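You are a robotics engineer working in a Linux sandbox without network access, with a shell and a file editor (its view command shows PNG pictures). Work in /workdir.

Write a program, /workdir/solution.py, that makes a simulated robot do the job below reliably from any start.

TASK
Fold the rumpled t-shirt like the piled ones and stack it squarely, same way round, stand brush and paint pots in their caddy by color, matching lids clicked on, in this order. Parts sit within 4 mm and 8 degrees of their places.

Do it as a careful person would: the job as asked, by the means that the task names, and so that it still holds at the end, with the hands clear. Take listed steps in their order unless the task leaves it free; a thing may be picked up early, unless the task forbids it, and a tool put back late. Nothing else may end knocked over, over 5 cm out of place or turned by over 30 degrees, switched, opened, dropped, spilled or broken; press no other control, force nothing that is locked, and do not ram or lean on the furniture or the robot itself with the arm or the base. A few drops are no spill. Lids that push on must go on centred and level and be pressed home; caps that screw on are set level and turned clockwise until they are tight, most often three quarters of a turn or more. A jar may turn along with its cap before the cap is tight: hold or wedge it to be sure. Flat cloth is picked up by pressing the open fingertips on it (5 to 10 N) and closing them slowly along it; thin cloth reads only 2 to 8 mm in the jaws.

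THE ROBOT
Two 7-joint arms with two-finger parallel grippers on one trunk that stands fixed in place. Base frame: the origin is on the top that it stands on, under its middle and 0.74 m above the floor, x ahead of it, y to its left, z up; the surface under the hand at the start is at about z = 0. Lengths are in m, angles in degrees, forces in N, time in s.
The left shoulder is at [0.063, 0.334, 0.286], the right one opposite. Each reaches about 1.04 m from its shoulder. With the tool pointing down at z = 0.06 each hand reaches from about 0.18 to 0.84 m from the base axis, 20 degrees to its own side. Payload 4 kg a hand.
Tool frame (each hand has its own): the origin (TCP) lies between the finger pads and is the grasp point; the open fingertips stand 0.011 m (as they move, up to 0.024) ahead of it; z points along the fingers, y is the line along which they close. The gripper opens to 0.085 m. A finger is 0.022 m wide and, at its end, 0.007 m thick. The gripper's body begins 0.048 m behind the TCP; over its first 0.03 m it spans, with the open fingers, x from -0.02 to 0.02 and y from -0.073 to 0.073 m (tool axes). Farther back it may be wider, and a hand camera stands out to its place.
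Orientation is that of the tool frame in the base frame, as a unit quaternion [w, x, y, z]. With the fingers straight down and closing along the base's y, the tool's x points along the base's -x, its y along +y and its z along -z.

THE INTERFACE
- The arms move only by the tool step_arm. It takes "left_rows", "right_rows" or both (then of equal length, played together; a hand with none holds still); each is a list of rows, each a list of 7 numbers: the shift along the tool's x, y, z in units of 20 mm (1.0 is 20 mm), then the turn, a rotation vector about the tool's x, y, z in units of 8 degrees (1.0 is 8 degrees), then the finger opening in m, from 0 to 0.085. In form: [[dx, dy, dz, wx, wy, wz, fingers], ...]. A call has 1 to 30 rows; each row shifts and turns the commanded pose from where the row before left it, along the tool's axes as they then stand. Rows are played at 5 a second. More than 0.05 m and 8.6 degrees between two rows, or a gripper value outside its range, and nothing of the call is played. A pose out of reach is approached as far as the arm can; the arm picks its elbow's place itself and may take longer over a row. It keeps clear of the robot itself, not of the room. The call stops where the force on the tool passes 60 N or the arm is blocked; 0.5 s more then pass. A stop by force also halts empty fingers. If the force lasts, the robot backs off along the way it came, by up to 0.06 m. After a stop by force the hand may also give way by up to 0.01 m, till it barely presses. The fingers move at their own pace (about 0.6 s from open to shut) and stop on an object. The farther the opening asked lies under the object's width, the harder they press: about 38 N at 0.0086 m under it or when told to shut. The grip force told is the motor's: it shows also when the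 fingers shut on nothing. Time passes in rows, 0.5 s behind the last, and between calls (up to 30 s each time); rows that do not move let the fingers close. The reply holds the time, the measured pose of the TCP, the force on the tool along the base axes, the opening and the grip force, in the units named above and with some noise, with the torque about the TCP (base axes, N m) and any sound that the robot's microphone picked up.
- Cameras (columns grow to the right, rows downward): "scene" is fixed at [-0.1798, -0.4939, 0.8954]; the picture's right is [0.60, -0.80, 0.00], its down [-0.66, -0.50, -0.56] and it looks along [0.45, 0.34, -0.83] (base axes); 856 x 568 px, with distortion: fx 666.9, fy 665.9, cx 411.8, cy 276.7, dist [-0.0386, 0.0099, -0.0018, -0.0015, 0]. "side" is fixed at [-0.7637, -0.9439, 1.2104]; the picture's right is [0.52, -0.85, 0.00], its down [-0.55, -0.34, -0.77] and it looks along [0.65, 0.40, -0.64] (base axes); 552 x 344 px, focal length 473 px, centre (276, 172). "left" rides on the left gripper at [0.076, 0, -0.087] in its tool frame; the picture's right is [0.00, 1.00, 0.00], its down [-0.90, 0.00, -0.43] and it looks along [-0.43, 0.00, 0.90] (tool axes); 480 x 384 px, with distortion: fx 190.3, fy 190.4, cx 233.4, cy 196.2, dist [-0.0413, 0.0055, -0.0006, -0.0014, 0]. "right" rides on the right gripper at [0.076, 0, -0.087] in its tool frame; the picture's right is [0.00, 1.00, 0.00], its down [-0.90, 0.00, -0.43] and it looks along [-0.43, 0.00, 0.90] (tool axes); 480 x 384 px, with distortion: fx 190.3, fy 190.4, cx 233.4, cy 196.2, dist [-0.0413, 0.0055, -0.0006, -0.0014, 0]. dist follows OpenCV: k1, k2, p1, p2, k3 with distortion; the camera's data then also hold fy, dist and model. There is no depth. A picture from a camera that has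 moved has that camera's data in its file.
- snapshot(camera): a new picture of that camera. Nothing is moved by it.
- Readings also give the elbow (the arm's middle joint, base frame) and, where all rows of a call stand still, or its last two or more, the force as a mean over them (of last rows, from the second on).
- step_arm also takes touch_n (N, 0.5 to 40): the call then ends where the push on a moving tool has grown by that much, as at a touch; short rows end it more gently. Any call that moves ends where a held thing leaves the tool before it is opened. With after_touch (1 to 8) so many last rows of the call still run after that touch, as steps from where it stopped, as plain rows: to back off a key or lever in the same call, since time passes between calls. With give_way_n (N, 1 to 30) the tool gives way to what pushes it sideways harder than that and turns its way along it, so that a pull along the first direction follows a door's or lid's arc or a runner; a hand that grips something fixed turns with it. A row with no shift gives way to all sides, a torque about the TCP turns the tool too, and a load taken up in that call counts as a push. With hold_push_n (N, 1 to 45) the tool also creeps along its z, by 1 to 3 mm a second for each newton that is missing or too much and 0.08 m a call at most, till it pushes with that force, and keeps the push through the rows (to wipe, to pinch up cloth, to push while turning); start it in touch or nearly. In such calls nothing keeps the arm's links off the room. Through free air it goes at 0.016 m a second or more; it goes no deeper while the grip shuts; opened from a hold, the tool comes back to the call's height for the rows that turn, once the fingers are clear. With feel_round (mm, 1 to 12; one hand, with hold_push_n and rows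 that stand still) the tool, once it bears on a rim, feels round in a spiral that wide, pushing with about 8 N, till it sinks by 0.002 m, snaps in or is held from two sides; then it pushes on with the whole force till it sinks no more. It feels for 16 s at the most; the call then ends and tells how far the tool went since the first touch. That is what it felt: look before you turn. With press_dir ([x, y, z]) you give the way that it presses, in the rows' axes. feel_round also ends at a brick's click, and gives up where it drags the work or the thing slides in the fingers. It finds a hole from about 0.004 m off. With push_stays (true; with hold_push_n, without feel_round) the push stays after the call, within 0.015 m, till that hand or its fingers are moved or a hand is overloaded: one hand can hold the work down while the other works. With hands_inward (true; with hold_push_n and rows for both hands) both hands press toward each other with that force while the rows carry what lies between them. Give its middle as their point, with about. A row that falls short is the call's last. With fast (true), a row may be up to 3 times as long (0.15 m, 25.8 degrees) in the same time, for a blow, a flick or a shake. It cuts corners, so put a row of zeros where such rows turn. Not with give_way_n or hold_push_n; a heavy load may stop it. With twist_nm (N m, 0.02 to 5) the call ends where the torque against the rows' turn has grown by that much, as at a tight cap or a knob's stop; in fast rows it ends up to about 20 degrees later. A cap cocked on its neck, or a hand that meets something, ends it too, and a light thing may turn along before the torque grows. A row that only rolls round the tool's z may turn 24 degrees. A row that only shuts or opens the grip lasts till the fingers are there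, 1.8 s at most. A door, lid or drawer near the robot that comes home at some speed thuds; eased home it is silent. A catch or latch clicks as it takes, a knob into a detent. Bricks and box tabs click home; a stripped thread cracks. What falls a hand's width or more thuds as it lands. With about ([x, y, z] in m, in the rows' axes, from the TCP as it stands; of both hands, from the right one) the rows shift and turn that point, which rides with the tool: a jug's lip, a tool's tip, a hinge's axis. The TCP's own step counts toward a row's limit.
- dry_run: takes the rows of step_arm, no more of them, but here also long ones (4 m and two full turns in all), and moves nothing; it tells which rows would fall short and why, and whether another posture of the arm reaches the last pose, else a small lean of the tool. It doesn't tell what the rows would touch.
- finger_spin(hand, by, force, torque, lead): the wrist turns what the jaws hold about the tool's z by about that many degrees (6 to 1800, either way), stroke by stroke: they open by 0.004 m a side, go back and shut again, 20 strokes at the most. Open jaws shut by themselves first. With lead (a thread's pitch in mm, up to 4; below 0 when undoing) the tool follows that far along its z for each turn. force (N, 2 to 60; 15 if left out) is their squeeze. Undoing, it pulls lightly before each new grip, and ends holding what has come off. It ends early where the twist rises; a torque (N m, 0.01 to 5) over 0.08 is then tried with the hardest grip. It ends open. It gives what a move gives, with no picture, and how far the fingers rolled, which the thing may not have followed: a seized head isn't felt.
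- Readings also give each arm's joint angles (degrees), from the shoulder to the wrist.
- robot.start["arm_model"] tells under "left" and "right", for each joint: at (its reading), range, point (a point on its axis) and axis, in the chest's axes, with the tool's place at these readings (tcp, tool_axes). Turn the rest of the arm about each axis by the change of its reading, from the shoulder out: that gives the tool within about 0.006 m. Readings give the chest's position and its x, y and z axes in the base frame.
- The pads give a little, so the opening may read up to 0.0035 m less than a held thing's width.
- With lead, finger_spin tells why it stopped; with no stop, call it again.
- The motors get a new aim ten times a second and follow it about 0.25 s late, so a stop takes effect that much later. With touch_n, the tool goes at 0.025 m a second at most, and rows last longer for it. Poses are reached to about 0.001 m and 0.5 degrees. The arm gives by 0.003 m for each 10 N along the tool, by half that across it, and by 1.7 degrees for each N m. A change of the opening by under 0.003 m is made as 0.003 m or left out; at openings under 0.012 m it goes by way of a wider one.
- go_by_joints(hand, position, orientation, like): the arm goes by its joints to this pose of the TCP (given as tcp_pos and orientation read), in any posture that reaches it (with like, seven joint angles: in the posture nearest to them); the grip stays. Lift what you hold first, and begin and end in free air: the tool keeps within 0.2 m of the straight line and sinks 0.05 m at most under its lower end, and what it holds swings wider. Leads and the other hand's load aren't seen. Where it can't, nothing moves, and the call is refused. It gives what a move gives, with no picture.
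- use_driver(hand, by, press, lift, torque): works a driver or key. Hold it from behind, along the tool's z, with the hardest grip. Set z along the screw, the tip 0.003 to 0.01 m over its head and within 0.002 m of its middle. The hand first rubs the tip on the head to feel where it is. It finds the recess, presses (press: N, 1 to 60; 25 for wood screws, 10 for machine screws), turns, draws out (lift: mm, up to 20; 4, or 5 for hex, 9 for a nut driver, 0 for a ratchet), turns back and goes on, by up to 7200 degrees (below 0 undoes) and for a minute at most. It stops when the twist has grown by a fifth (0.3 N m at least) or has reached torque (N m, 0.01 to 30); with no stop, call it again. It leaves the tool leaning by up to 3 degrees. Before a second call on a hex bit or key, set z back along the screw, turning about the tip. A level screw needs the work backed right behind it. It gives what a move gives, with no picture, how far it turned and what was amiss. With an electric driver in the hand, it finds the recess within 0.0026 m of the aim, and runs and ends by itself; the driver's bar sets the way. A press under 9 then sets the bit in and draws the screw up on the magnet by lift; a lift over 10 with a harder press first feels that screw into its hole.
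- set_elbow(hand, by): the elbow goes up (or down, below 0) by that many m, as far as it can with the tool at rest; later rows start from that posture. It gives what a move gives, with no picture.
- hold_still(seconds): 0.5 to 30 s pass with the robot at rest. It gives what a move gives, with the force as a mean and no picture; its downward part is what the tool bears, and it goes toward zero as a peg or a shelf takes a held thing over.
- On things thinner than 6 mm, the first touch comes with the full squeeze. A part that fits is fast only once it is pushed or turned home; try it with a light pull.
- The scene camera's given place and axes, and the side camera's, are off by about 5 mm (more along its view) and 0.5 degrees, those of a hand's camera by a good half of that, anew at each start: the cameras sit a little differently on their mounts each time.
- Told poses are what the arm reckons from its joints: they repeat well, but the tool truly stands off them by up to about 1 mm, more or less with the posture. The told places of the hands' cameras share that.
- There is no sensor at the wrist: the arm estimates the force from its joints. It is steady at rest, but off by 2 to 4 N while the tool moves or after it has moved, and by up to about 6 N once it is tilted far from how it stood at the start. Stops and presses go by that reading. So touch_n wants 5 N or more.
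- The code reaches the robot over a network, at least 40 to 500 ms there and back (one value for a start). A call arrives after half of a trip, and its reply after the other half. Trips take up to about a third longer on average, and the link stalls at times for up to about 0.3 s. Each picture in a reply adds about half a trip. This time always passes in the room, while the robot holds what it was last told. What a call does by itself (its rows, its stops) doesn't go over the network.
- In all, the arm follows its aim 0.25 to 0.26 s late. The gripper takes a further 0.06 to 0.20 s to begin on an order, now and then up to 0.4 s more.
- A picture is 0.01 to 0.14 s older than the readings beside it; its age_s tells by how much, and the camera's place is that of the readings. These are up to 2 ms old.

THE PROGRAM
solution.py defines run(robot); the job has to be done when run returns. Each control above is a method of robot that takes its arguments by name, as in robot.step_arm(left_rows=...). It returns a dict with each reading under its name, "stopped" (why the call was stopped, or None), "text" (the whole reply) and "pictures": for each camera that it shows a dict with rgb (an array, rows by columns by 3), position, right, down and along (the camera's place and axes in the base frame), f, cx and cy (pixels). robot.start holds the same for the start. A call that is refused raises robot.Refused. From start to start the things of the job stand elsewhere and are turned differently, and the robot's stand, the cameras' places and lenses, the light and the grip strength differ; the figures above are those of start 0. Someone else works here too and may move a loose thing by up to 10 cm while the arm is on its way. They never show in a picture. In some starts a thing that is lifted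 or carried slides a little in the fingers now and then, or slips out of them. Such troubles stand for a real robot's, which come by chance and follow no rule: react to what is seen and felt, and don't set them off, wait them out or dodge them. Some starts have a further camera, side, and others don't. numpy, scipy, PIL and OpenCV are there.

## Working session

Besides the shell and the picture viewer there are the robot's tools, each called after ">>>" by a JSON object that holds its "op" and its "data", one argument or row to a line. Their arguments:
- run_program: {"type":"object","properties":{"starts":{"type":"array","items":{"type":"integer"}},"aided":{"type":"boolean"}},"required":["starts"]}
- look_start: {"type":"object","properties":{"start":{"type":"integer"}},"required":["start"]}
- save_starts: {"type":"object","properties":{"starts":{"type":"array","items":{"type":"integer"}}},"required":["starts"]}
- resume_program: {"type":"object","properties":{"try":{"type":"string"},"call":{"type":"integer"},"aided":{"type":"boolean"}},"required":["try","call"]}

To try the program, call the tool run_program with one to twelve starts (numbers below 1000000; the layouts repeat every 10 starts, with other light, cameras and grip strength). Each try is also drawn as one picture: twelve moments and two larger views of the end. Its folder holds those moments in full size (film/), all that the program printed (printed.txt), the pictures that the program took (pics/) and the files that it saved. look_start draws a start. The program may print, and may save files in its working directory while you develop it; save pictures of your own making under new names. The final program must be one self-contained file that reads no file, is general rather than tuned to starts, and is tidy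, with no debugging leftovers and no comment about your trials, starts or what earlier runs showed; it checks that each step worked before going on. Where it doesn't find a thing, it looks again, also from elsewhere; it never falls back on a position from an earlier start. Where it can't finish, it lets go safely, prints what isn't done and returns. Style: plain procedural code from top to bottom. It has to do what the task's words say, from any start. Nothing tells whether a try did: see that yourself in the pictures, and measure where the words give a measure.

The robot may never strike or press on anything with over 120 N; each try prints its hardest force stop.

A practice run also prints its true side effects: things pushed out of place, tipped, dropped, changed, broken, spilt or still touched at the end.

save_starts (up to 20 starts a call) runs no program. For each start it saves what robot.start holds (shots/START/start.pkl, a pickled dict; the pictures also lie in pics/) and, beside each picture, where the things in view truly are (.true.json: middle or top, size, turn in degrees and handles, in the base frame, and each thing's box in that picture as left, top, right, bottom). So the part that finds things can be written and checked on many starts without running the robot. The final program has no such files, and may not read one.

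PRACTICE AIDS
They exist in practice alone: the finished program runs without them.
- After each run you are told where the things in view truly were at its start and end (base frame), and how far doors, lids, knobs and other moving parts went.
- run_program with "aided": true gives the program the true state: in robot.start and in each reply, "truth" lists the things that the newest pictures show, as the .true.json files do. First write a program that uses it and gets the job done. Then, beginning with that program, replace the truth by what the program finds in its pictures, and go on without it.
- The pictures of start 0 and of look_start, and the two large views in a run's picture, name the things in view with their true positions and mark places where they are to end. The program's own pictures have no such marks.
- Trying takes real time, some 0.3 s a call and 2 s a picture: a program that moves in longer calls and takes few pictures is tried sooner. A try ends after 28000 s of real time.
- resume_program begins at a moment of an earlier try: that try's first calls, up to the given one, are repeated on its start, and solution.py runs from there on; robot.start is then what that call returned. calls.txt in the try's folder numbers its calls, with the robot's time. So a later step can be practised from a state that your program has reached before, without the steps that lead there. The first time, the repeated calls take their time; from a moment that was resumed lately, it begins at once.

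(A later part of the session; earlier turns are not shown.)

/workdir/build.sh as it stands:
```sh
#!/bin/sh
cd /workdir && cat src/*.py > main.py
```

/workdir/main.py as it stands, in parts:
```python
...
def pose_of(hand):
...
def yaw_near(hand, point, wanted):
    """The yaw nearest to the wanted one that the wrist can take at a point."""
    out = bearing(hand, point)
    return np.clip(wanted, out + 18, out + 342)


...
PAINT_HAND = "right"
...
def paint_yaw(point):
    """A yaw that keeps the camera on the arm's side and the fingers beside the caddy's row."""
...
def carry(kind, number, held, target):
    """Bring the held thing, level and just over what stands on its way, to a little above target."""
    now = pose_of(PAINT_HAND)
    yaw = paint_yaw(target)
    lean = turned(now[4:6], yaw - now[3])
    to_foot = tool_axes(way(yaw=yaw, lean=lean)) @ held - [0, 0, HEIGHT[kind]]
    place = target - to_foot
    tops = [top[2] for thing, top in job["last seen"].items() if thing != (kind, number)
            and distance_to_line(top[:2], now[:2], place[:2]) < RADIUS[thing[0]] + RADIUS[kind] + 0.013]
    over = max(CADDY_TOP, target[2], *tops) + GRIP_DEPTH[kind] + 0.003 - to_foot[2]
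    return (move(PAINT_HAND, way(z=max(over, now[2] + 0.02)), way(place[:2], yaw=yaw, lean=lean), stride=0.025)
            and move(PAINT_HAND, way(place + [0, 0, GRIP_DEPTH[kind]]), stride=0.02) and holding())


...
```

View /workdir/v/r.png

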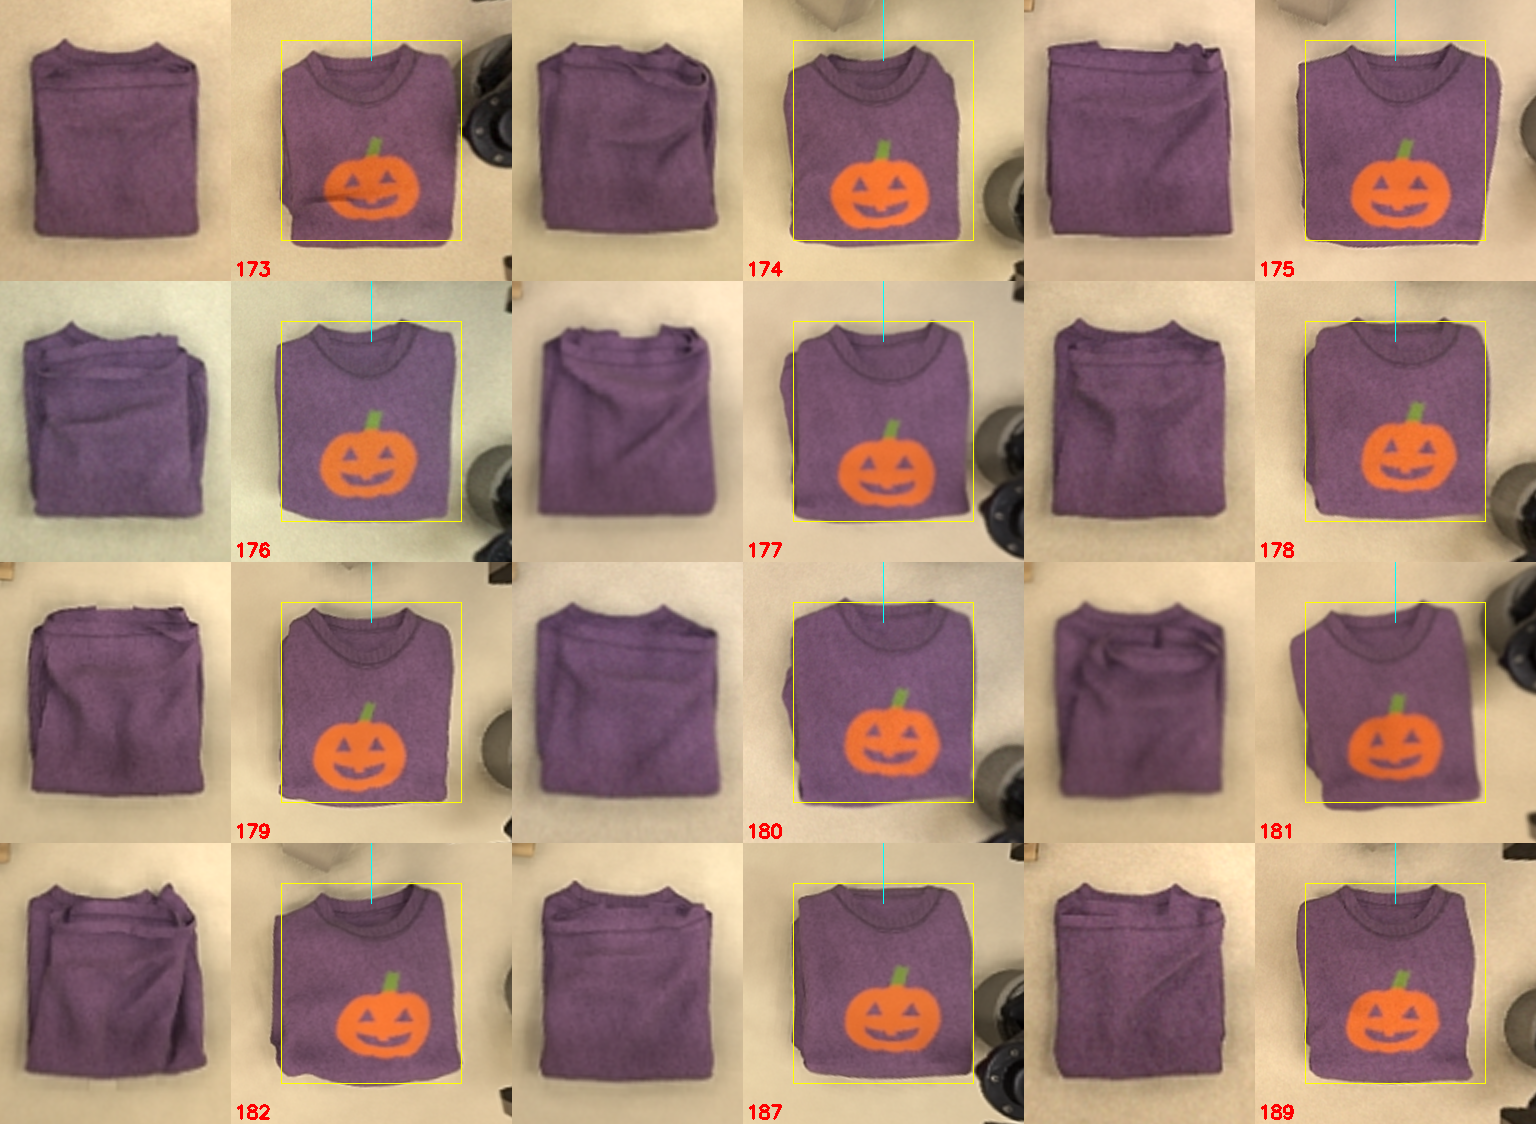

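```bash
cd /workdir; sed -n '/#115 /,/#175 /p' runs/055_start187/log.txt | cut -c1-230
```

```text
#115 t=269.1 rt=1868  r[0.3618, -0.5966, 0.136] F[0.2, 0.1, 0.1] o=0.0507/0.0 q3=-41 ev=-0.29  
#116 snap right
FIND_THING pot 1 -> ([ 0.3433 -0.5571  0.05  ], None)
#117 t=271.3 rt=1870  r[0.3432, -0.5559, 0.0799] F[0.1, -0.7, 0.6] o=0.0558/0.2 q3=-36 ev=-0.27  
#118 t=273.1 rt=1872 {'touch_n': 9} r[0.3431, -0.5573, 0.0561] F[0.7, -0.3, 2.2] o=0.0558/0.0 q3=-32 ev=-0.27  
#119 t=275.0 rt=1874  r[0.3434, -0.5572, 0.0561] F[-0.2, 0.1, 3.3] o=0.0402/33.2 q3=-32 ev=-0.27  
TAKE pot 1 -> [ 0.0001 -0.      0.0061]
#120 t=276.5 rt=1875  r[0.3445, -0.4969, 0.0997] F[0.1, -1.8, 0.5] o=0.0/25.9 q3=-38 ev=-0.24 STOP stopped in row 5 (right hand): the held thing left the tool 
#121 t=277.9 rt=1876  r[0.3444, -0.4967, 0.0998] F[1.0, -1.6, 0.8] o=0.0515/0.0 q3=-38 ev=-0.24  
#122 t=278.9 rt=1877  r[0.3455, -0.4961, 0.1356] F[1.0, -0.9, -0.6] o=0.0515/0.1 q3=-43 ev=-0.25  
PUT_BACK pot 1 [ 0.0001 -0.      0.0061] -> None
#123 t=279.9 rt=1878  r[0.3393, -0.479, 0.1694] F[0.0, -1.3, -0.5] o=0.0515/0.0 q3=-47 ev=-0.24  
#124 snap right
IS_SEATED pot 1 -> False
#125 t=281.8 rt=1880  r[0.3636, -0.4629, 0.1342] F[-0.3, -0.8, 0.7] o=0.0515/0.0 q3=-43 ev=-0.23  
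#126 snap right
TARGET_FOR pot 1 -> [ 0.3457 -0.4243  0.03  ]
#127 t=284.5 rt=1884  r[0.3623, -0.5946, 0.1354] F[-0.3, -0.2, 0.3] o=0.0515/0.2 q3=-41 ev=-0.29  
#128 snap right
FIND_THING pot 1 -> ([ 0.3413 -0.5432  0.05  ], None)
#129 t=287.5 rt=1887  r[0.3412, -0.5441, 0.0811] F[0.3, 0.1, 0.7] o=0.0566/0.0 q3=-35 ev=-0.27  
#130 t=289.5 rt=1888 {'touch_n': 9} r[0.3412, -0.5432, 0.056] F[-0.2, -1.7, 1.0] o=0.0566/0.0 q3=-32 ev=-0.26  
#131 t=291.3 rt=1890  r[0.3412, -0.5435, 0.0548] F[0.4, -0.6, 0.2] o=0.0398/32.0 q3=-31 ev=-0.26  
TAKE pot 1 -> [0.0003 0.     0.0048]
#132 t=293.5 rt=1892  r[0.3451, -0.4241, 0.0993] F[-0.2, -2.4, -0.2] o=0.0398/32.3 q3=-39 ev=-0.21  
#133 t=294.5 rt=1893  r[0.3465, -0.4251, 0.0955] F[-0.5, -0.7, -1.0] o=0.0398/32.7 q3=-38 ev=-0.21  
#134 t=297.4 rt=1896 {'touch_n': 7} r[0.3467, -0.425, 0.0609] F[-1.2, -1.1, 1.0] o=0.0398/33.0 q3=-31 ev=-0.19 STOP stopped in row 11 (right hand): touch 
#135 snap right
AFTER_SLIDE pot [0.0003 0.     0.0048] -> [0.0003 0.     0.0043]
#136 t=299.0 rt=1899  r[0.3468, -0.4251, 0.0609] F[-0.8, -1.4, 0.1] o=0.0515/0.0 q3=-31 ev=-0.19  
#137 t=300.1 rt=1900  r[0.3463, -0.425, 0.1354] F[-0.1, -0.8, -0.4] o=0.0515/0.1 q3=-44 ev=-0.22  
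#138 t=301.3 rt=1901  r[0.3405, -0.4789, 0.1694] F[0.2, -0.8, -1.5] o=0.0515/0.0 q3=-47 ev=-0.24  
#139 snap right
#140 t=303.4 rt=1904  r[0.3656, -0.465, 0.2501] F[-0.8, -0.7, -0.8] o=0.0515/0.0 q3=-50 ev=-0.23  
#141 snap right
#142 t=305.5 rt=1907  r[0.3402, -0.4784, 0.1696] F[0.5, -0.7, 0.5] o=0.0515/0.0 q3=-46 ev=-0.24  
#143 snap right
IS_SEATED pot 1 -> True
#144 t=307.4 rt=1909  r[0.4041, -0.5031, 0.1354] F[0.2, -0.4, 1.1] o=0.0515/0.0 q3=-40 ev=-0.24  
#145 snap right
TARGET_FOR pot 2 -> [ 0.3855 -0.4638  0.03  ]
#146 t=309.4 rt=1912  r[0.2585, -0.4936, 0.1344] F[0.7, -1.0, 0.3] o=0.0515/0.2 q3=-46 ev=-0.26  
#147 snap right
FIND_THING pot 2 -> ([ 0.2416 -0.4551  0.05  ], None)
#148 t=311.7 rt=1915  r[0.2427, -0.4565, 0.082] F[0.4, -0.8, 0.7] o=0.0566/0.0 q3=-38 ev=-0.26  
#149 t=313.7 rt=1917 {'touch_n': 9} r[0.2423, -0.4575, 0.056] F[1.1, -1.1, 0.9] o=0.0566/0.2 q3=-31 ev=-0.25  
#150 t=315.2 rt=1919  r[0.2426, -0.4564, 0.0574] F[0.9, -1.3, -0.2] o=0.0/24.1 q3=-31 ev=-0.25  
#151 t=316.6 rt=1920  r[0.2425, -0.4563, 0.0573] F[0.8, -1.3, -0.1] o=0.0507/0.1 q3=-31 ev=-0.25  
#152 t=317.9 rt=1922  r[0.2425, -0.4571, 0.1347] F[0.2, -1.2, -0.4] o=0.0507/0.2 q3=-50 ev=-0.26  
TAKE pot 2 -> None
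#153 t=319.4 rt=1923  r[0.3412, -0.4785, 0.1694] F[-0.5, -0.4, 0.2] o=0.0507/0.0 q3=-48 ev=-0.25  
#154 snap right
IS_SEATED pot 2 -> False
#155 t=322.1 rt=1926  r[0.4023, -0.5024, 0.1364] F[0.2, -0.2, -0.8] o=0.0507/0.0 q3=-41 ev=-0.24  
#156 snap right
TARGET_FOR pot 2 -> [ 0.3852 -0.4639  0.03  ]
#157 t=324.0 rt=1929  r[0.2595, -0.4934, 0.1348] F[1.3, 0.2, 0.0] o=0.0507/0.0 q3=-48 ev=-0.26  
#158 snap right
#159 t=325.9 rt=1931  r[0.3108, -0.5209, 0.1342] F[0.3, -0.3, 0.1] o=0.0507/0.1 q3=-44 ev=-0.27  
#160 snap right
FIND_THING pot 2 -> ([ 0.2916 -0.4824  0.05  ], None)
#161 t=328.8 rt=1935  r[0.2907, -0.4823, 0.0817] F[1.1, -1.3, 0.7] o=0.0562/0.1 q3=-30 ev=-0.23  
#162 t=330.7 rt=1936 {'touch_n': 9} r[0.2924, -0.4823, 0.0556] F[-0.8, -0.1, 0.3] o=0.0562/0.0 q3=-24 ev=-0.22  
#163 t=332.3 rt=1939  r[0.2917, -0.4828, 0.0558] F[0.4, 0.3, 0.2] o=0.0398/32.9 q3=-24 ev=-0.22  
TAKE pot 2 -> [ 0.0004 -0.      0.0058]
#164 t=334.5 rt=1942  r[0.3859, -0.4638, 0.1257] F[0.0, -1.2, -1.0] o=0.0398/32.2 q3=-43 ev=-0.23  
#165 t=335.6 rt=1943  r[0.3853, -0.4645, 0.0963] F[0.3, -0.7, -1.1] o=0.0398/32.4 q3=-40 ev=-0.22  
#166 t=338.8 rt=1946 {'touch_n': 7} r[0.3849, -0.4648, 0.0619] F[0.5, -1.1, 1.2] o=0.0398/32.8 q3=-35 ev=-0.21 STOP stopped in row 12 (right hand): touch 
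#167 snap right
AFTER_SLIDE pot [ 0.0004 -0.      0.0058] -> [0.0004 0.     0.0053]
#168 t=340.4 rt=1949  r[0.385, -0.4649, 0.0618] F[0.7, -1.7, 0.5] o=0.0507/0.1 q3=-35 ev=-0.21  
#169 t=342.2 rt=1950  r[0.3849, -0.4645, 0.1339] F[0.6, -0.5, -1.0] o=0.0507/0.1 q3=-44 ev=-0.23  
#170 t=343.4 rt=1951  r[0.3404, -0.4792, 0.1705] F[-0.2, -1.4, -0.3] o=0.0507/0.0 q3=-50 ev=-0.25  
#171 snap right
IS_SEATED pot 2 -> True
#172 t=345.3 rt=1954  r[0.3232, -0.4236, 0.135] F[0.6, -1.5, 0.6] o=0.0507/0.0 q3=-48 ev=-0.23  
#173 snap right
TARGET_FOR lid 0 -> [ 0.3057 -0.385   0.056 ]
#174 t=347.9 rt=1956  r[0.3111, -0.649, 0.1342] F[0.2, -0.3, -0.4] o=0.0507/0.0 q3=-41 ev=-0.33  
#175 snap right
```

View /workdir/runs/055_start187/film.png

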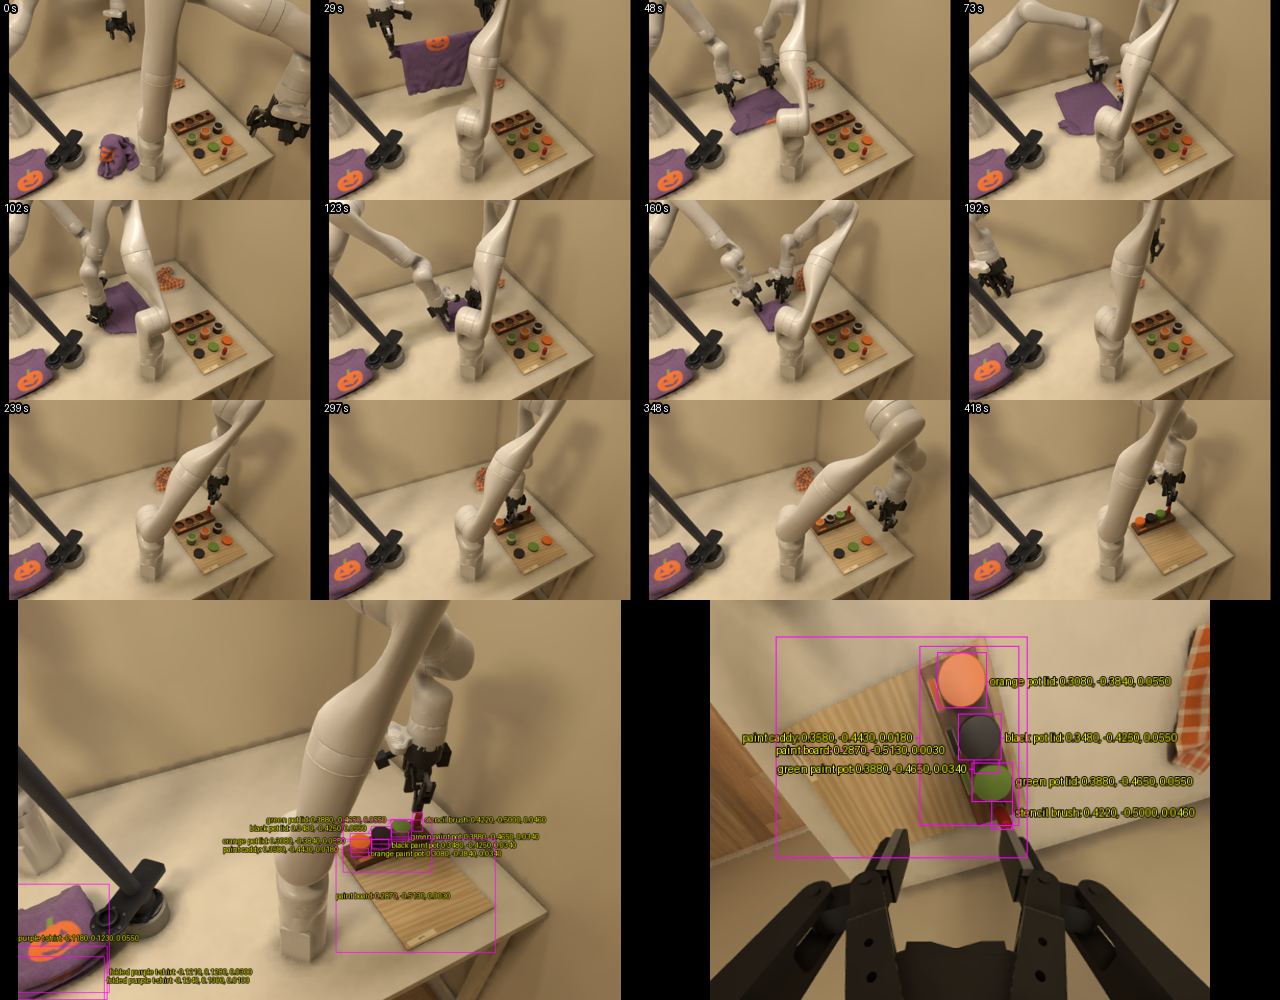

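```bash
cd /workdir; ls runs/055_start187; head -5 runs/055_start187/calls.txt | cut -c1-300; python3 - <<'E'
import numpy as np
P={0:(-0.109,0.174,65),1:(-0.186,0.067,41),2:(-0.094,0.21,25),3:(-0.159,0.073,43),4:(-0.064,0.188,38),5:(-0.093,0.192,21),6:(-0.097,0.174,53),7:(-0.121,0.128,54),8:(-0.1,0.181,59),9:(-0.097,0.186,43)}
D={173:([-0.174,0.058],[[-0.155,0.135],[-0.087,0.064],[-0.116,0.028],[-0.186,0.078]],[-0.098,0.138]),
174:([-0.084,0.181],[[-0.037,0.26],[-0.005,0.2],[-0.039,0.153],[-0.091,0.196]],[-0.004,0.248]),
175:([-0.103,0.184],[[-0.048,0.286],[0.005,0.142],[-0.04,0.146],[-0.085,0.191]],[-0.006,0.213]),
176:([-0.106,0.167],[[-0.087,0.259],[-0.055,0.188],[-0.035,0.152],[-0.099,0.182]],[-0.044,0.252]),
177:([-0.13,0.123],[[-0.137,0.234],[-0.043,0.171],[-0.09,0.138],[-0.155,0.14]],[-0.062,0.199]),
178:([-0.096,0.177],[[-0.098,0.261],[-0.031,0.222],[-0.033,0.216],[-0.131,0.2]],[-0.033,0.262]),
179:([-0.113,0.182],[[-0.075,0.266],[-0.017,0.205],[-0.099,0.192],[-0.13,0.203]],[-0.036,0.252]),
180:([-0.112,0.165],[[-0.142,0.245],[-0.047,0.212],[-0.093,0.193],[-0.112,0.185]],[-0.05,0.257]),
181:([-0.203,0.058],[[-0.184,0.131],[-0.154,0.08],[-0.121,0.05],[-0.185,0.077]],[-0.122,0.136]),
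182:([-0.108,0.205],[[-0.067,0.32],[-0.047,0.212],[-0.037,0.173],[-0.099,0.199]],[-0.011,0.247]),
187:([-0.118,0.123],[[-0.123,0.218],[-0.044,0.15],[-0.056,0.136],[-0.146,0.157]],[-0.052,0.207]),
189:([-0.108,0.183],[[-0.094,0.274],[-0.039,0.195],[-0.052,0.167],[-0.09,0.209]],[-0.024,0.251])}
np.set_printoptions(precision=3,suppress=True,linewidth=200)
for k,(m,c,n) in D.items():
    x,y,a=P[k%10]; a=np.radians(a); R=np.array([[np.cos(a),np.sin(a)],[-np.sin(a),np.cos(a)]])
    f=lambda p:(np.array(p)-[x,y])@R.T
    print(k,'mid',f(m),'neck',f(n),'corners',*f(c))
E
```

```text
calls.txt
film
film.png
log.txt
m01.png
m02.png
m03.png
m04.png
m05.png
m06.png
m07.png
m08.png
m09.png
m10.png
pics
printed.txt
solution.py
1 4.2 s step_arm
2 4.5 s snapshot
3 10.2 s step_arm
4 10.5 s snapshot
5 12.4 s step_arm
173 mid [-0.021 -0.001] neck [0.089 0.006] corners [0.045 0.043] [ 0.047 -0.056] [ 0.001 -0.062] [-0.016  0.022]
174 mid [-0.02   0.007] neck [0.084 0.01 ] corners [0.066 0.04 ] [ 0.054 -0.027] [-0.002 -0.043] [-0.016  0.023]
175 mid [-0.012 -0.004] neck [ 0.089 -0.012] corners [0.076 0.072] [ 0.074 -0.082] [ 0.033 -0.062] [ 0.007 -0.004]
176 mid [-0.011  0.003] neck [0.094 0.005] corners [0.074 0.043] [ 0.036 -0.025] [ 0.02  -0.063] [0.005 0.006]
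177 mid [-0.009  0.004] neck [ 0.092 -0.006] corners [0.076 0.075] [ 0.081 -0.038] [ 0.026 -0.019] [-0.01   0.035]
178 mid [-0.001 -0.005] neck [ 0.104 -0.016] corners [0.07  0.039] [ 0.071 -0.038] [ 0.065 -0.039] [0.    0.036]
179 mid [-0.014  0.008] neck [0.09  0.007] corners [0.071 0.044] [ 0.071 -0.041] [0.003 0.006] [-0.013  0.035]
180 mid [-0.009 -0.001] neck [ 0.1   -0.018] corners [0.05 0.06] [ 0.061 -0.04 ] [ 0.024 -0.006] [0.009 0.007]
181 mid [-0.019  0.004] neck [0.094 0.01 ] corners [0.043 0.047] [ 0.033 -0.011] [ 0.038 -0.055] [0.007 0.007]
182 mid [-0.015  0.001] neck [ 0.091 -0.002] corners [0.071 0.088] [ 0.043 -0.018] [ 0.036 -0.058] [-0.009 -0.008]
187 mid [-0.002 -0.005] neck [ 0.104 -0.009] corners [0.072 0.055] [ 0.063 -0.049] [ 0.045 -0.048] [0.009 0.037]
189 mid [-0.01   0.005] neck [ 0.098 -0.002] corners [0.062 0.062] [ 0.049 -0.033] [ 0.02  -0.045] [0.021 0.012]
```

```bash
cd /workdir; cat src/b1_shirt_see.py
```

```text
# ---------------------------------------------------------------- seeing the shirt

CLOTH_PITCH = 0.0025
HEM_WIDTH, SHIRT_LENGTH = 0.29, 0.395
NEAREST_HANDS = 0.16


def wall_in(picture):
    """The table's edge at the wall ahead, as (distance, heading), or None."""
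    places = np.stack(np.meshgrid(np.arange(0.34, 0.8, 0.002), np.arange(-0.5, 0.1, 0.01), indexing="ij"), -1)
    edges = []
    for angle in range(15, 76):
        light = np.log(sample(picture, at_height(turned(places, angle), 0)).mean(2) + 12)
        drop = np.nan_to_num(np.minimum(light[:-6] - light[6:], 0.4)).mean(1)
        edges.append((drop.max(), places[drop.argmax() + 3, 0, 0], angle))
    return max(edges)[1:] if max(edges)[0] > 0.09 else None


def pieces_in(picture, around, z):
    """The pieces of shirt cloth near a place.

    Each has the points that it covers at height z, those of its print, those that lie in the
    shade of a crease, and whether all of it is in view.
    """
    points = grid(around, 0.4, CLOTH_PITCH)
    tints = tint(sample(picture, at_height(points, z)))
    unseen = ndimage.binary_dilation(np.isnan(tints[..., 0]), iterations=3, border_value=1)
    tints = np.nan_to_num(tints - np.nanmedian(tints, (0, 1)))
    purple = (tints[..., 1] > 0.25) & (tints[..., 0] > 0.08)
    orange = (tints[..., 0] > 0.4) & (tints[..., 1] < -0.25)
    creased = ndimage.median_filter(tints[..., 2], 11) - ndimage.uniform_filter(tints[..., 2], 2) > 0.05
    labels, count = ndimage.label(ndimage.binary_closing(ndimage.binary_opening(purple)))
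    pieces = []
    for blob in (labels == k + 1 for k in range(count)):
        if blob.sum() * CLOTH_PITCH ** 2 > 0.002:
            hull = cv2.convexHull(cv2.findNonZero(blob.astype(np.uint8)))
            printed = ndimage.binary_dilation(cv2.fillConvexPoly(np.zeros(blob.shape), hull, 1), iterations=2) & orange
            whole = ndimage.binary_fill_holes(blob | ndimage.binary_closing(blob | printed, iterations=2))
            pieces.append({"points": points[whole], "print": points[printed & whole], "whole": not unseen[whole].any(),
                           "creases": points[creased & ndimage.binary_erosion(blob, iterations=3)]})
    return pieces


def area(points):
    return len(points) * CLOTH_PITCH ** 2


def farthest(points, angle):
    """The point that lies farthest toward a heading."""
    along = points @ toward(angle)
    return points[along > along.max() - CLOTH_PITCH].mean(0)


def inside(points, tip, by):
    """The place that lies a little way into the cloth from a tip of it."""
    inward = points[length(points - tip) < 0.04].mean(0) - tip
    return tip + by * inward / length(inward)


def corners_of(points):
    """The outline's corners, sharpest first, each with its angle."""
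    hull = cv2.convexHull(points.astype(np.float32))[:, 0].astype(float)
    angles = [360 * area(points[length(points - tip) < 0.035]) / (np.pi * 0.035 ** 2) for tip in hull]
    corners = []
    for angle, tip in sorted(zip(angles, hull), key=lambda corner: corner[0]):
        if all(length(tip - other) > 0.05 for other, _ in corners):
            corners.append((tip, angle))
    return corners


def farthest_tips(points):
    """The two corners that lie farthest apart."""
    tips = [tip for tip, _ in corners_of(points)]
    return max(itertools.combinations(tips, 2), key=lambda pair: length(pair[0] - pair[1]))


def end_tips(points, angle):
    """The two outer corners of the end that lies toward a heading; sharp ones are preferred.

    If that end is pointed, they are its point and the corner farthest from it.
    """
    corners = corners_of(points)
    third = (farthest(points, angle) + 2 * farthest(points, angle + 180)) / 3
    at_end = [corner for corner in corners if (corner[0] - third) @ toward(angle) > 0] or corners
    left, point, right = (max(at_end, key=lambda corner: corner[0] @ toward(angle + side) - 0.0012 * max(corner[1], 80))[0]
                          for side in (50, 0, -50))
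    if length(left - right) > NEAREST_HANDS:
        return [left, right]
    return [point, max((tip for tip, _ in corners), key=lambda tip: length(tip - point))]


def hem_of(points):
    """The end of the outline that is most like a flat hem: (likeness, heading into the shirt, its two corners)."""
    depth, ends = 0.1, []
    for angle in np.arange(0, 360, 1.5):
        along, across = turned(points, -angle).T
        along = along - np.partition(along, 40)[40]
        strip = across[along < depth]
        middle = np.median(strip)
        shared = area(strip[abs(strip - middle) < HEM_WIDTH / 2])
        ends.append((shared / (area(strip) + HEM_WIDTH * depth - shared), angle))
    likeness, angle = max(ends)
    along = points @ toward(angle)
    strip = points[along < along.min() + depth]
    return likeness, angle, [farthest(strip, angle + 135), farthest(strip, angle - 135)]


def frame_of(points, angle, corners):
    """The flat shirt's own axes: the middle of its hem, and the heading from there to between its collar's tips."""
    along = points @ toward(angle)
    hem, top = np.mean(corners, 0), points[along > along.max() - 0.025]
    return hem, heading((farthest(top, angle + 12) + farthest(top, angle - 12)) / 2 - hem)


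def in_frame(points, frame):
    return turned(points - frame[0], -frame[1])


def from_frame(points, frame):
    return frame[0] + turned(points, frame[1])


def tucked_under(points, frame):
    """How far the flat shirt's hem, a sleeve or its collar is turned under, beyond what does no harm."""
    along, across = in_frame(points, frame).T
    top_width = np.ptp(across[along > along.max() - 0.02])
    return max(0.345 - np.ptp(along), 0.165 - across.max(), 0.165 + across.min(), (top_width - 0.19) / 5)


def squared(points, near):
    """The middle of an oblong of cloth, and the heading of its sides that lies nearest to a given one."""
    middle, _, angle = cv2.minAreaRect(points.astype(np.float32))
    return np.array(middle), wrap(angle, near, 90)


def size_of(piece, frame):
    return np.ptp(in_frame(piece["points"], frame), axis=0)


def frame_of_pile(pile):
    """The pile's middle and the heading toward its collar. The print is at the other end, on the top shirt's middle line."""
    frame = squared(pile["points"], heading(pile["points"].mean(0) - pile["print"].mean(0)))
    return from_frame([0, in_frame(pile["print"], frame)[:, 1].mean() / 2], frame), frame[1]
```

```bash
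cd /workdir; cp -r src src_old7; python3 - <<'E'
p='src/d_paint_do.py'
s=open(p).read()
old='''    """Bring the held thing, level and just over what stands on its way, to a little above target."""
    now = pose_of(PAINT_HAND)
    yaw = paint_yaw(target)
'''
new='''    """Bring the held thing, level and just over what stands on its way, to a little above target.

    It keeps its heading where that leaves room for the fingers.
    """
    now = pose_of(PAINT_HAND)
    yaw = paint_yaw(target)
    if abs(now[3] - yaw) < (25 if kind == "brush" else 12):
        yaw = yaw_near(PAINT_HAND, target, now[3])
'''
assert old in s
open(p,'w').write(s.replace(old,new))
E
./build.sh; python3 -m pyflakes main.py 2>&1 | head; awk 'length>125' main.py | wc -l; awk '{ if (length>m) m=length } END {print m}' main.py
cat > solution.py <<'E'
exec(open('/workdir/paint.py').read())
def VARY(n): pass
E
```

```text
python3.13: No module named pyflakes
0
125
```

>>> {"op": "run_program", "data": {
  "starts": [192,197,199,191,193,196]
}}

```text
start 192: the program ran to its end; ended at 188 s after 123 calls; force stops 0; side effects: none; picture: runs/056_start192/film.png
truly, at the start (base frame, m): purple t-shirt middle [0.069, -0.169, 0.032], its own corners (two of the hem, then the upper outer ends) [[0.023, -0.251, 0.004], [0.091, -0.201, 0.001], [0.172, -0.167, 0.003], [-0.018, -0.134, 0.009]], the middle of its top edge [0.094, -0.082, 0.01], 22% lying open; orange paint pot middle [0.293, -0.506, 0.028], turned -45.0 degrees; black paint pot middle [0.344, -0.556, 0.028], turned -45.0 degrees; green paint pot middle [0.243, -0.455, 0.028], turned -45.0 degrees; stencil brush middle [0.202, -0.598, 0.042], turned -45.0 degrees; orange pot lid middle [0.299, -0.607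, 0.012], turned -45.0 degrees; black pot lid middle [0.192, -0.5, 0.012], turned -45.0 degrees; green pot lid middle [0.245, -0.554, 0.012], turned -45.0 degrees; orange napkin middle [0.666, -0.219, 0.014], its own corners [[0.731, -0.228, 0.001], [0.711, -0.136, 0.004], [0.562, -0.237, 0.001], [0.702, -0.329, 0.001]], 34% lying open
truly, at the end (base frame, m): purple t-shirt middle [0.069, -0.169, 0.032], its own corners (two of the hem, then the upper outer ends) [[0.023, -0.251, 0.004], [0.091, -0.201, 0.001], [0.172, -0.167, 0.003], [-0.018, -0.134, 0.009]], the middle of its top edge [0.094, -0.082, 0.01], 22% lying open; orange paint pot middle [0.309, -0.383, 0.034], turned -45.0 degrees; black paint pot middle [0.348, -0.424, 0.034], turned -45.0 degrees; green paint pot middle [0.387, -0.463, 0.034], turned -46.0 degrees; stencil brush middle [0.423, -0.497, 0.046], turned -44.0 degrees; orange pot lid middle [0.309, -0.383, 0.055], turned -45.0 degrees; black pot lid middle [0.348, -0.424, 0.055], turned -45.0 degrees; green pot lid middle [0.387, -0.463, 0.055], turned -45.0 degrees; paint caddy middle [0.358, -0.441, 0.018], turned -45.0 degrees; paint board middle [0.287, -0.513, 0.003], turned -45.0 degrees; folded purple t-shirt middle [-0.094, 0.21, 0.03], turned -65.0 degrees

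start 197: the program ran to its end; ended at 166 s after 123 calls; force stops 0; side effects: none; picture: runs/056_start197/film.png
truly, at the start (base frame, m): purple t-shirt middle [0.069, -0.169, 0.032], its own corners (two of the hem, then the upper outer ends) [[0.023, -0.251, 0.004], [0.091, -0.201, 0.001], [0.172, -0.167, 0.003], [-0.018, -0.134, 0.009]], the middle of its top edge [0.094, -0.082, 0.01], 22% lying open; orange paint pot middle [0.293, -0.506, 0.028], turned -45.0 degrees; black paint pot middle [0.344, -0.556, 0.028], turned -45.0 degrees; green paint pot middle [0.243, -0.455, 0.028], turned -45.0 degrees; stencil brush middle [0.202, -0.598, 0.042], turned -45.0 degrees; orange pot lid middle [0.299, -0.607, 0.012], turned -45.0 degrees; black pot lid middle [0.192, -0.5, 0.012], turned -45.0 degrees; green pot lid middle [0.245, -0.554, 0.012], turned -45.0 degrees; orange napkin middle [0.666, -0.219, 0.014], its own corners [[0.731, -0.228, 0.001], [0.711, -0.136, 0.004], [0.562, -0.237, 0.001], [0.702, -0.329, 0.001]], 34% lying open
truly, at the end (base frame, m): purple t-shirt middle [0.069, -0.169, 0.032], its own corners (two of the hem, then the upper outer ends) [[0.023, -0.251, 0.004], [0.091, -0.201, 0.001], [0.172, -0.167, 0.003], [-0.018, -0.134, 0.009]], the middle of its top edge [0.094, -0.082, 0.01], 22% lying open; orange paint pot middle [0.308, -0.386, 0.034], turned -45.0 degrees; black paint pot middle [0.348, -0.426, 0.034], turned -46.0 degrees; green paint pot middle [0.387, -0.466, 0.034], turned -46.0 degrees; stencil brush middle [0.422, -0.501, 0.046], turned -45.0 degrees; orange pot lid middle [0.308, -0.386, 0.055], turned -45.0 degrees; black pot lid middle [0.348, -0.426, 0.055], turned -45.0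 degrees; green pot lid middle [0.387, -0.466, 0.055], turned -45.0 degrees; paint caddy middle [0.358, -0.443, 0.018], turned -45.0 degrees; paint board middle [0.287, -0.513, 0.003], turned -45.0 degrees

start 199: the program ran to its end; ended at 210 s after 123 calls; force stops 0; side effects: none; picture: runs/056_start199/film.png
truly, at the start (base frame, m): purple t-shirt middle [0.069, -0.169, 0.032], its own corners (two of the hem, then the upper outer ends) [[0.023, -0.251, 0.004], [0.091, -0.201, 0.001], [0.172, -0.167, 0.003], [-0.018, -0.134, 0.009]], the middle of its top edge [0.094, -0.082, 0.01], 22% lying open; orange paint pot middle [0.293, -0.506, 0.028], turned -45.0 degrees; black paint pot middle [0.344, -0.556, 0.028], turned -45.0 degrees; green paint pot middle [0.243, -0.455, 0.028], turned -45.0 degrees; stencil brush middle [0.202, -0.598, 0.042], turned -45.0 degrees; orange pot lid middle [0.299, -0.607, 0.012], turned -45.0 degrees; black pot lid middle [0.192, -0.5, 0.012], turned -45.0 degrees; green pot lid middle [0.245, -0.554, 0.012], turned -45.0 degrees; paint board middle [0.286, -0.513, 0.003], turned -45.0 degrees
truly, at the end (base frame, m): purple t-shirt middle [0.069, -0.169, 0.032], its own corners (two of the hem, then the upper outer ends) [[0.023, -0.251, 0.004], [0.091, -0.201, 0.001], [0.172, -0.167, 0.003], [-0.018, -0.134, 0.009]], the middle of its top edge [0.094, -0.082, 0.01], 22% lying open; orange paint pot middle [0.312, -0.384, 0.034], turned -45.0 degrees; black paint pot middle [0.351, -0.424, 0.034], turned -46.0 degrees; green paint pot middle [0.39, -0.463, 0.034], turned -45.0 degrees; stencil brush middle [0.425, -0.498, 0.046], turned -45.0 degrees; orange pot lid middle [0.312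, -0.384, 0.055], turned -46.0 degrees; black pot lid middle [0.351, -0.424, 0.055], turned -45.0 degrees; green pot lid middle [0.39, -0.463, 0.055], turned -45.0 degrees; paint caddy middle [0.36, -0.442, 0.018], turned -45.0 degrees; paint board middle [0.287, -0.513, 0.003], turned -45.0 degrees

start 191: the program ran to its end; ended at 194 s after 124 calls; force stops 0; side effects: none; picture: runs/056_start191/film.png
truly, at the start (base frame, m): purple t-shirt middle [0.104, -0.134, 0.032], its own corners (two of the hem, then the upper outer ends) [[0.059, -0.216, 0.004], [0.127, -0.165, 0.001], [0.207, -0.132, 0.003], [0.017, -0.099, 0.009]], the middle of its top edge [0.129, -0.047, 0.01], 22% lying open; orange paint pot middle [0.329, -0.47, 0.028], turned -45.0 degrees; black paint pot middle [0.38, -0.521, 0.028], turned -45.0 degrees; green paint pot middle [0.278, -0.419, 0.028], turned -45.0 degrees; stencil brush middle [0.237, -0.562, 0.042], turned -45.0 degrees; orange pot lid middle [0.334, -0.572, 0.012], turned -45.0 degrees; black pot lid middle [0.227, -0.465, 0.012], turned -45.0 degrees; green pot lid middle [0.281, -0.518, 0.012], turned -45.0 degrees; paint caddy middle [0.392, -0.407, 0.018], turned -45.0 degrees; paint board middle [0.322, -0.477, 0.003], turned -45.0 degrees; orange napkin middle [0.701, -0.183, 0.014], its own corners [[0.766, -0.192, 0.001], [0.746, -0.101, 0.004], [0.598, -0.202, 0.001], [0.738, -0.294, 0.001]], 34% lying open
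truly, at the end (base frame, m): purple t-shirt middle [0.104, -0.134, 0.032], its own corners (two of the hem, then the upper outer ends) [[0.059, -0.216, 0.004], [0.127, -0.165, 0.001], [0.207, -0.132, 0.003], [0.017, -0.099, 0.009]], the middle of its top edge [0.129, -0.047, 0.01], 22% lying open; orange paint pot middle [0.347, -0.35, 0.034], turned -36.0 degrees; black paint pot middle [0.386, -0.391, 0.034], turned -45.0 degrees; green paint pot middle [0.426, -0.43, 0.034], turned -45.0 degrees; stencil brush middle [0.459, -0.465, 0.046], turned -45.0 degrees; orange pot lid middle [0.347, -0.35, 0.055], turned -45.0 degrees; black pot lid middle [0.386, -0.391, 0.055], turned -46.0 degrees; green pot lid middle [0.426, -0.43, 0.055], turned -46.0 degrees; paint caddy middle [0.395, -0.408, 0.018], turned -45.0 degrees; paint board middle [0.322, -0.477, 0.003], turned -45.0 degrees

start 193: the program ran to its end; ended at 363 s after 235 calls; force stops 0; side effects: none; picture: runs/056_start193/film.png
truly, at the start (base frame, m): purple t-shirt middle [0.14, -0.169, 0.032], its own corners (two of the hem, then the upper outer ends) [[0.094, -0.251, 0.004], [0.162, -0.201, 0.001], [0.242, -0.167, 0.003], [0.052, -0.134, 0.009]], the middle of its top edge [0.165, -0.082, 0.01], 22% lying open; orange paint pot middle [0.364, -0.506, 0.028], turned -45.0 degrees; black paint pot middle [0.415, -0.556, 0.028], turned -45.0 degrees; green paint pot middle [0.313, -0.455, 0.028], turned -45.0 degrees; stencil brush middle [0.272, -0.598, 0.042], turned -45.0 degrees; orange pot lid middle [0.37, -0.607, 0.012], turned -45.0 degrees; black pot lid middle [0.262, -0.5, 0.012], turned -45.0 degrees; green pot lid middle [0.316, -0.554, 0.012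], turned -45.0 degrees; paint caddy middle [0.428, -0.442, 0.018], turned -45.0 degrees; paint board middle [0.357, -0.513, 0.003], turned -45.0 degrees; orange napkin middle [0.737, -0.219, 0.014], its own corners [[0.801, -0.228, 0.001], [0.782, -0.136, 0.004], [0.633, -0.237, 0.001], [0.773, -0.329, 0.001]], 34% lying open
truly, at the end (base frame, m): purple t-shirt middle [0.14, -0.169, 0.032], its own corners (two of the hem, then the upper outer ends) [[0.094, -0.251, 0.004], [0.162, -0.201, 0.001], [0.242, -0.167, 0.003], [0.052, -0.134, 0.009]], the middle of its top edge [0.165, -0.082, 0.01], 22% lying open; orange paint pot middle [0.382, -0.384, 0.034], turned -45.0 degrees; black paint pot middle [0.421, -0.424, 0.034], turned -45.0 degrees; green paint pot middle [0.459, -0.464, 0.034], turned -46.0 degrees; stencil brush middle [0.496, -0.5, 0.046], turned -60.0 degrees; orange pot lid middle [0.382, -0.384, 0.055], turned -47.0 degrees; black pot lid middle [0.421, -0.424, 0.055], turned -46.0 degrees; green pot lid middle [0.443, -0.475, 0.062], turned -67.0 degrees; paint board middle [0.358, -0.513, 0.003], turned -45.0 degrees; paint caddy middle [0.43, -0.443, 0.018], turned -45.0 degrees
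Stopped: a lid does not click on. Not done: click the lids on.

start 196: the program ran to its end; ended at 170 s after 123 calls; force stops 0; side effects: none; picture: runs/056_start196/film.png
truly, at the start (base frame, m): purple t-shirt middle [0.175, -0.134, 0.032], its own corners (two of the hem, then the upper outer ends) [[0.129, -0.216, 0.004], [0.197, -0.165, 0.001], [0.278, -0.132, 0.003], [0.088, -0.099, 0.009]], the middle of its top edge [0.2, -0.047, 0.01], 22% lying open; orange paint pot middle [0.4, -0.47, 0.028], turned -45.0 degrees; black paint pot middle [0.45, -0.521, 0.028], turned -45.0 degrees; green paint pot middle [0.349, -0.419, 0.028], turned -45.0 degrees; stencil brush middle [0.308, -0.562, 0.042], turned -45.0 degrees; orange pot lid middle [0.405, -0.572, 0.012], turned -45.0 degrees; black pot lid middle [0.298, -0.465, 0.012], turned -45.0 degrees; green pot lid middle [0.351, -0.518, 0.012], turned -45.0 degrees; paint board middle [0.392, -0.477, 0.003], turned -45.0 degrees; paint caddy middle [0.463, -0.407, 0.018], turned -45.0 degrees; orange napkin middle [0.772, -0.183, 0.014], its own corners [[0.837, -0.192, 0.001], [0.817, -0.101, 0.004], [0.669, -0.202, 0.001], [0.808, -0.294, 0.001]], 34% lying open
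truly, at the end (base frame, m): purple t-shirt middle [0.175, -0.134, 0.032], its own corners (two of the hem, then the upper outer ends) [[0.129, -0.216, 0.004], [0.197, -0.165, 0.001], [0.278, -0.132, 0.003], [0.088, -0.099, 0.009]], the middle of its top edge [0.2, -0.047, 0.01], 22% lying open; orange paint pot middle [0.416, -0.349, 0.034], turned -44.0 degrees; black paint pot middle [0.455, -0.39, 0.034], turned -47.0 degrees; green paint pot middle [0.495, -0.429, 0.034], turned -45.0 degrees; stencil brush middle [0.529, -0.464, 0.046], turned -46.0 degrees; orange pot lid middle [0.416, -0.349, 0.055], turned -44.0 degrees; black pot lid middle [0.455, -0.39, 0.055], turned -44.0 degrees; green pot lid middle [0.495, -0.429, 0.055], turned -45.0 degrees; paint caddy middle [0.465, -0.407, 0.018], turned -45.0 degrees; paint board middle [0.393, -0.477, 0.003], turned -45.0 degrees
```

```bash
cd /workdir; grep -n "lid 2" runs/056_start193/log.txt | head -3; awk '/TARGET_FOR lid 2/ && !f {f=1} f' runs/056_start193/log.txt | head -70 | cut -c1-250
```

```text
155:TARGET_FOR lid 2 -> [ 0.461  -0.4629  0.056 ]
158:FIND_THING lid 2 -> ([ 0.3173 -0.5531  0.018 ], None)
163:TAKE lid 2 -> [0.0001 0.     0.0114]
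TARGET_FOR lid 2 -> [ 0.461  -0.4629  0.056 ]
#118 t=186.8 rt=291  r[0.3367, -0.5912, 0.135] F[1.4, 1.2, -0.8] o=0.0584/0.1 q3=-24 ev=-0.25  
#119 snap right
FIND_THING lid 2 -> ([ 0.3173 -0.5531  0.018 ], None)
#120 t=189.2 rt=295  r[0.3171, -0.5531, 0.0483] F[1.5, 0.8, 1.7] o=0.0636/0.1 q3=-18 ev=-0.23  
#121 t=190.7 rt=297 {'touch_n': 9} r[0.3173, -0.5531, 0.029] F[0.4, 1.6, 3.1] o=0.0636/0.0 q3=-16 ev=-0.23  
#122 t=192.6 rt=299  r[0.3173, -0.5532, 0.0294] F[0.4, 1.6, 3.2] o=0.046/43.1 q3=-16 ev=-0.23  
GRIP 0.0470 [  0.3173  -0.5531   0.0291 294.7636  -0.       0.          nan] 0.0185 -> True
TAKE lid 2 -> [0.0001 0.     0.0114]
#123 t=194.6 rt=302  r[0.3994, -0.5014, 0.0986] F[-1.0, -1.4, 0.8] o=0.0029/2.8 q3=-22 ev=-0.19 STOP stopped in row 8 (right hand): the held thing left the tool 
#124 t=196.2 rt=305  r[0.3996, -0.5013, 0.0983] F[-0.7, 1.3, 1.3] o=0.0588/0.2 q3=-22 ev=-0.19  
#125 t=197.3 rt=306  r[0.3997, -0.5009, 0.1353] F[0.3, 1.4, -0.7] o=0.0588/0.1 q3=-24 ev=-0.20  
PUT_BACK lid 2 [0.0001 0.     0.0114] -> None
#126 t=198.4 rt=307  r[0.4163, -0.4791, 0.1698] F[1.3, 0.9, 1.1] o=0.0588/0.0 q3=-26 ev=-0.19  
#127 snap right
IS_SEATED lid 2 -> False
#128 t=201.1 rt=311  r[0.4786, -0.5024, 0.136] F[-1.0, 0.5, 1.3] o=0.0588/0.0 q3=-23 ev=-0.17  
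#129 snap right
TARGET_FOR lid 2 -> [ 0.4611 -0.4628  0.056 ]
#130 t=204.0 rt=315  r[0.3364, -0.5913, 0.1349] F[2.4, 3.7, 1.5] o=0.0588/0.0 q3=-24 ev=-0.25  
#131 snap right
#132 t=206.4 rt=318  r[0.3643, -0.5426, 0.2496] F[0.6, 1.4, 0.3] o=0.0588/0.2 q3=-29 ev=-0.22  
#133 snap right
#134 t=208.9 rt=323  r[0.2043, -0.5075, 0.1346] F[0.5, 1.2, 1.3] o=0.0588/0.1 q3=-23 ev=-0.22  
#135 snap right
#136 t=212.5 rt=328  r[0.4422, -0.4655, 0.2503] F[1.8, 1.6, 0.8] o=0.0588/0.0 q3=-31 ev=-0.19  
#137 snap right
#138 t=214.1 rt=330  r[0.4115, -0.4299, 0.2502] F[1.3, 1.4, 1.0] o=0.0588/0.0 q3=-32 ev=-0.19  
#139 snap right
#140 t=217.5 rt=334  r[0.2631, -0.6221, 0.2497] F[0.8, -0.1, 3.0] o=0.0588/0.0 q3=-18 ev=-0.23  
#141 snap right
#142 t=220.7 rt=339  r[0.2012, -0.5121, 0.1352] F[1.0, 0.8, 1.0] o=0.0588/0.1 q3=-19 ev=-0.22  
#143 snap right
#144 t=222.9 rt=342  r[0.2627, -0.4769, 0.2509] F[0.3, 2.0, -1.0] o=0.0588/0.0 q3=-24 ev=-0.19  
#145 snap right
#146 t=225.3 rt=346  r[0.2011, -0.5056, 0.134] F[1.6, 1.1, 1.8] o=0.0588/0.0 q3=-22 ev=-0.22  
#147 snap right
FIND_THING lid 2 -> ([ 0.1847 -0.4667  0.018 ], None)
#148 t=227.8 rt=349  r[0.1866, -0.4719, 0.05] F[0.9, 0.7, 2.5] o=0.0636/0.1 q3=-17 ev=-0.27  
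#149 t=229.3 rt=350 {'touch_n': 9} r[0.1869, -0.4721, 0.0314] F[0.4, 0.1, 3.4] o=0.0636/0.1 q3=-15 ev=-0.28  
#150 t=230.5 rt=353  r[0.1871, -0.472, 0.0312] F[0.7, 3.3, 3.6] o=0.0056/28.5 q3=-15 ev=-0.28 STOP stopped in row 1 (right hand): the held thing left the tool 
#151 t=232.1 rt=355  r[0.1872, -0.472, 0.0313] F[0.3, 3.4, 1.1] o=0.0584/0.0 q3=-15 ev=-0.28  
#152 t=233.5 rt=357  r[0.1875, -0.4717, 0.1351] F[-0.4, 1.8, 1.1] o=0.0584/0.1 q3=-25 ev=-0.24  
GRIP 0.0470 [  0.1865  -0.4716   0.0311 290.5255  -4.9087  13.1112      nan] 0.0185 -> False
TAKE lid 2 -> None
#153 t=236.2 rt=359  r[0.4167, -0.4789, 0.1697] F[1.0, 1.0, 0.1] o=0.0584/0.1 q3=-26 ev=-0.19  
#154 snap right
IS_SEATED lid 2 -> False
#155 t=238.9 rt=364  r[0.479, -0.5016, 0.1356] F[1.8, 2.1, 2.0] o=0.0584/0.1 q3=-24 ev=-0.17  
#156 snap right
TARGET_FOR lid 2 -> [ 0.4609 -0.463   0.056 ]
#157 t=241.9 rt=368  r[0.1995, -0.505, 0.1351] F[1.5, 1.3, 0.8] o=0.0584/0.1 q3=-25 ev=-0.22  
#158 snap right
#159 t=244.4 rt=372  r[0.3645, -0.5431, 0.2507] F[-1.1, 0.4, 0.7] o=0.0584/0.1 q3=-30 ev=-0.22  
#160 snap right
#161 t=247.7 rt=378  r[0.2283, -0.4988, 0.1347] F[1.6, -0.9, 0.7] o=0.0584/0.1 q3=-26 ev=-0.22  
#162 snap right
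FIND_THING lid 2 -> ([ 0.2055 -0.4592  0.018 ], None)
#163 t=250.2 rt=382  r[0.2076, -0.4627, 0.049] F[-0.6, 0.7, 2.6] o=0.0632/0.0 q3=-19 ev=-0.26  
#164 t=251.9 rt=384 {'touch_n': 9} r[0.2073, -0.464, 0.0309] F[-0.7, 1.5, 1.6] o=0.0632/0.0 q3=-17 ev=-0.26  
#165 t=253.7 rt=386  r[0.2073, -0.4641, 0.031] F[-0.6, 1.3, 1.8] o=0.0472/43.9 q3=-17 ev=-0.26  
GRIP 0.0470 [  0.2074  -0.4633   0.0309 294.7517  -5.0242  10.8976      nan] 0.0185 -> True
TAKE lid 2 -> [0.0023 0.     0.0138]
#166 t=258.2 rt=393  r[0.4624, -0.4682, 0.1218] F[-0.3, 1.6, -0.2] o=0.0472/43.7 q3=-26 ev=-0.18  
#167 t=259.4 rt=396  r[0.463, -0.4673, 0.0916] F[1.3, -0.5, 1.2] o=0.0472/43.4 q3=-26 ev=-0.18  
#168 t=260.7 rt=399 {'touch_n': 7} r[0.4621, -0.4671, 0.0872] F[0.8, 2.6, 1.1] o=0.0156/0.1 q3=-25 ev=-0.18 STOP stopped in row 3 (right hand): touch 
#169 t=262.3 rt=401  r[0.4629, -0.4682, 0.0871] F[1.5, 2.2, 2.8] o=0.0584/0.0 q3=-26 ev=-0.18  
#170 t=264.2 rt=403  r[0.463, -0.4669, 0.1347] F[1.5, 1.7, 0.3] o=0.0584/0.1 q3=-27 ev=-0.18  
PUT_BACK lid 2 [0.0023 0.     0.0138] -> None
#171 t=265.4 rt=405  r[0.4161, -0.4788, 0.1703] F[2.1, 2.3, -1.4] o=0.0584/0.1 q3=-26 ev=-0.19  
```

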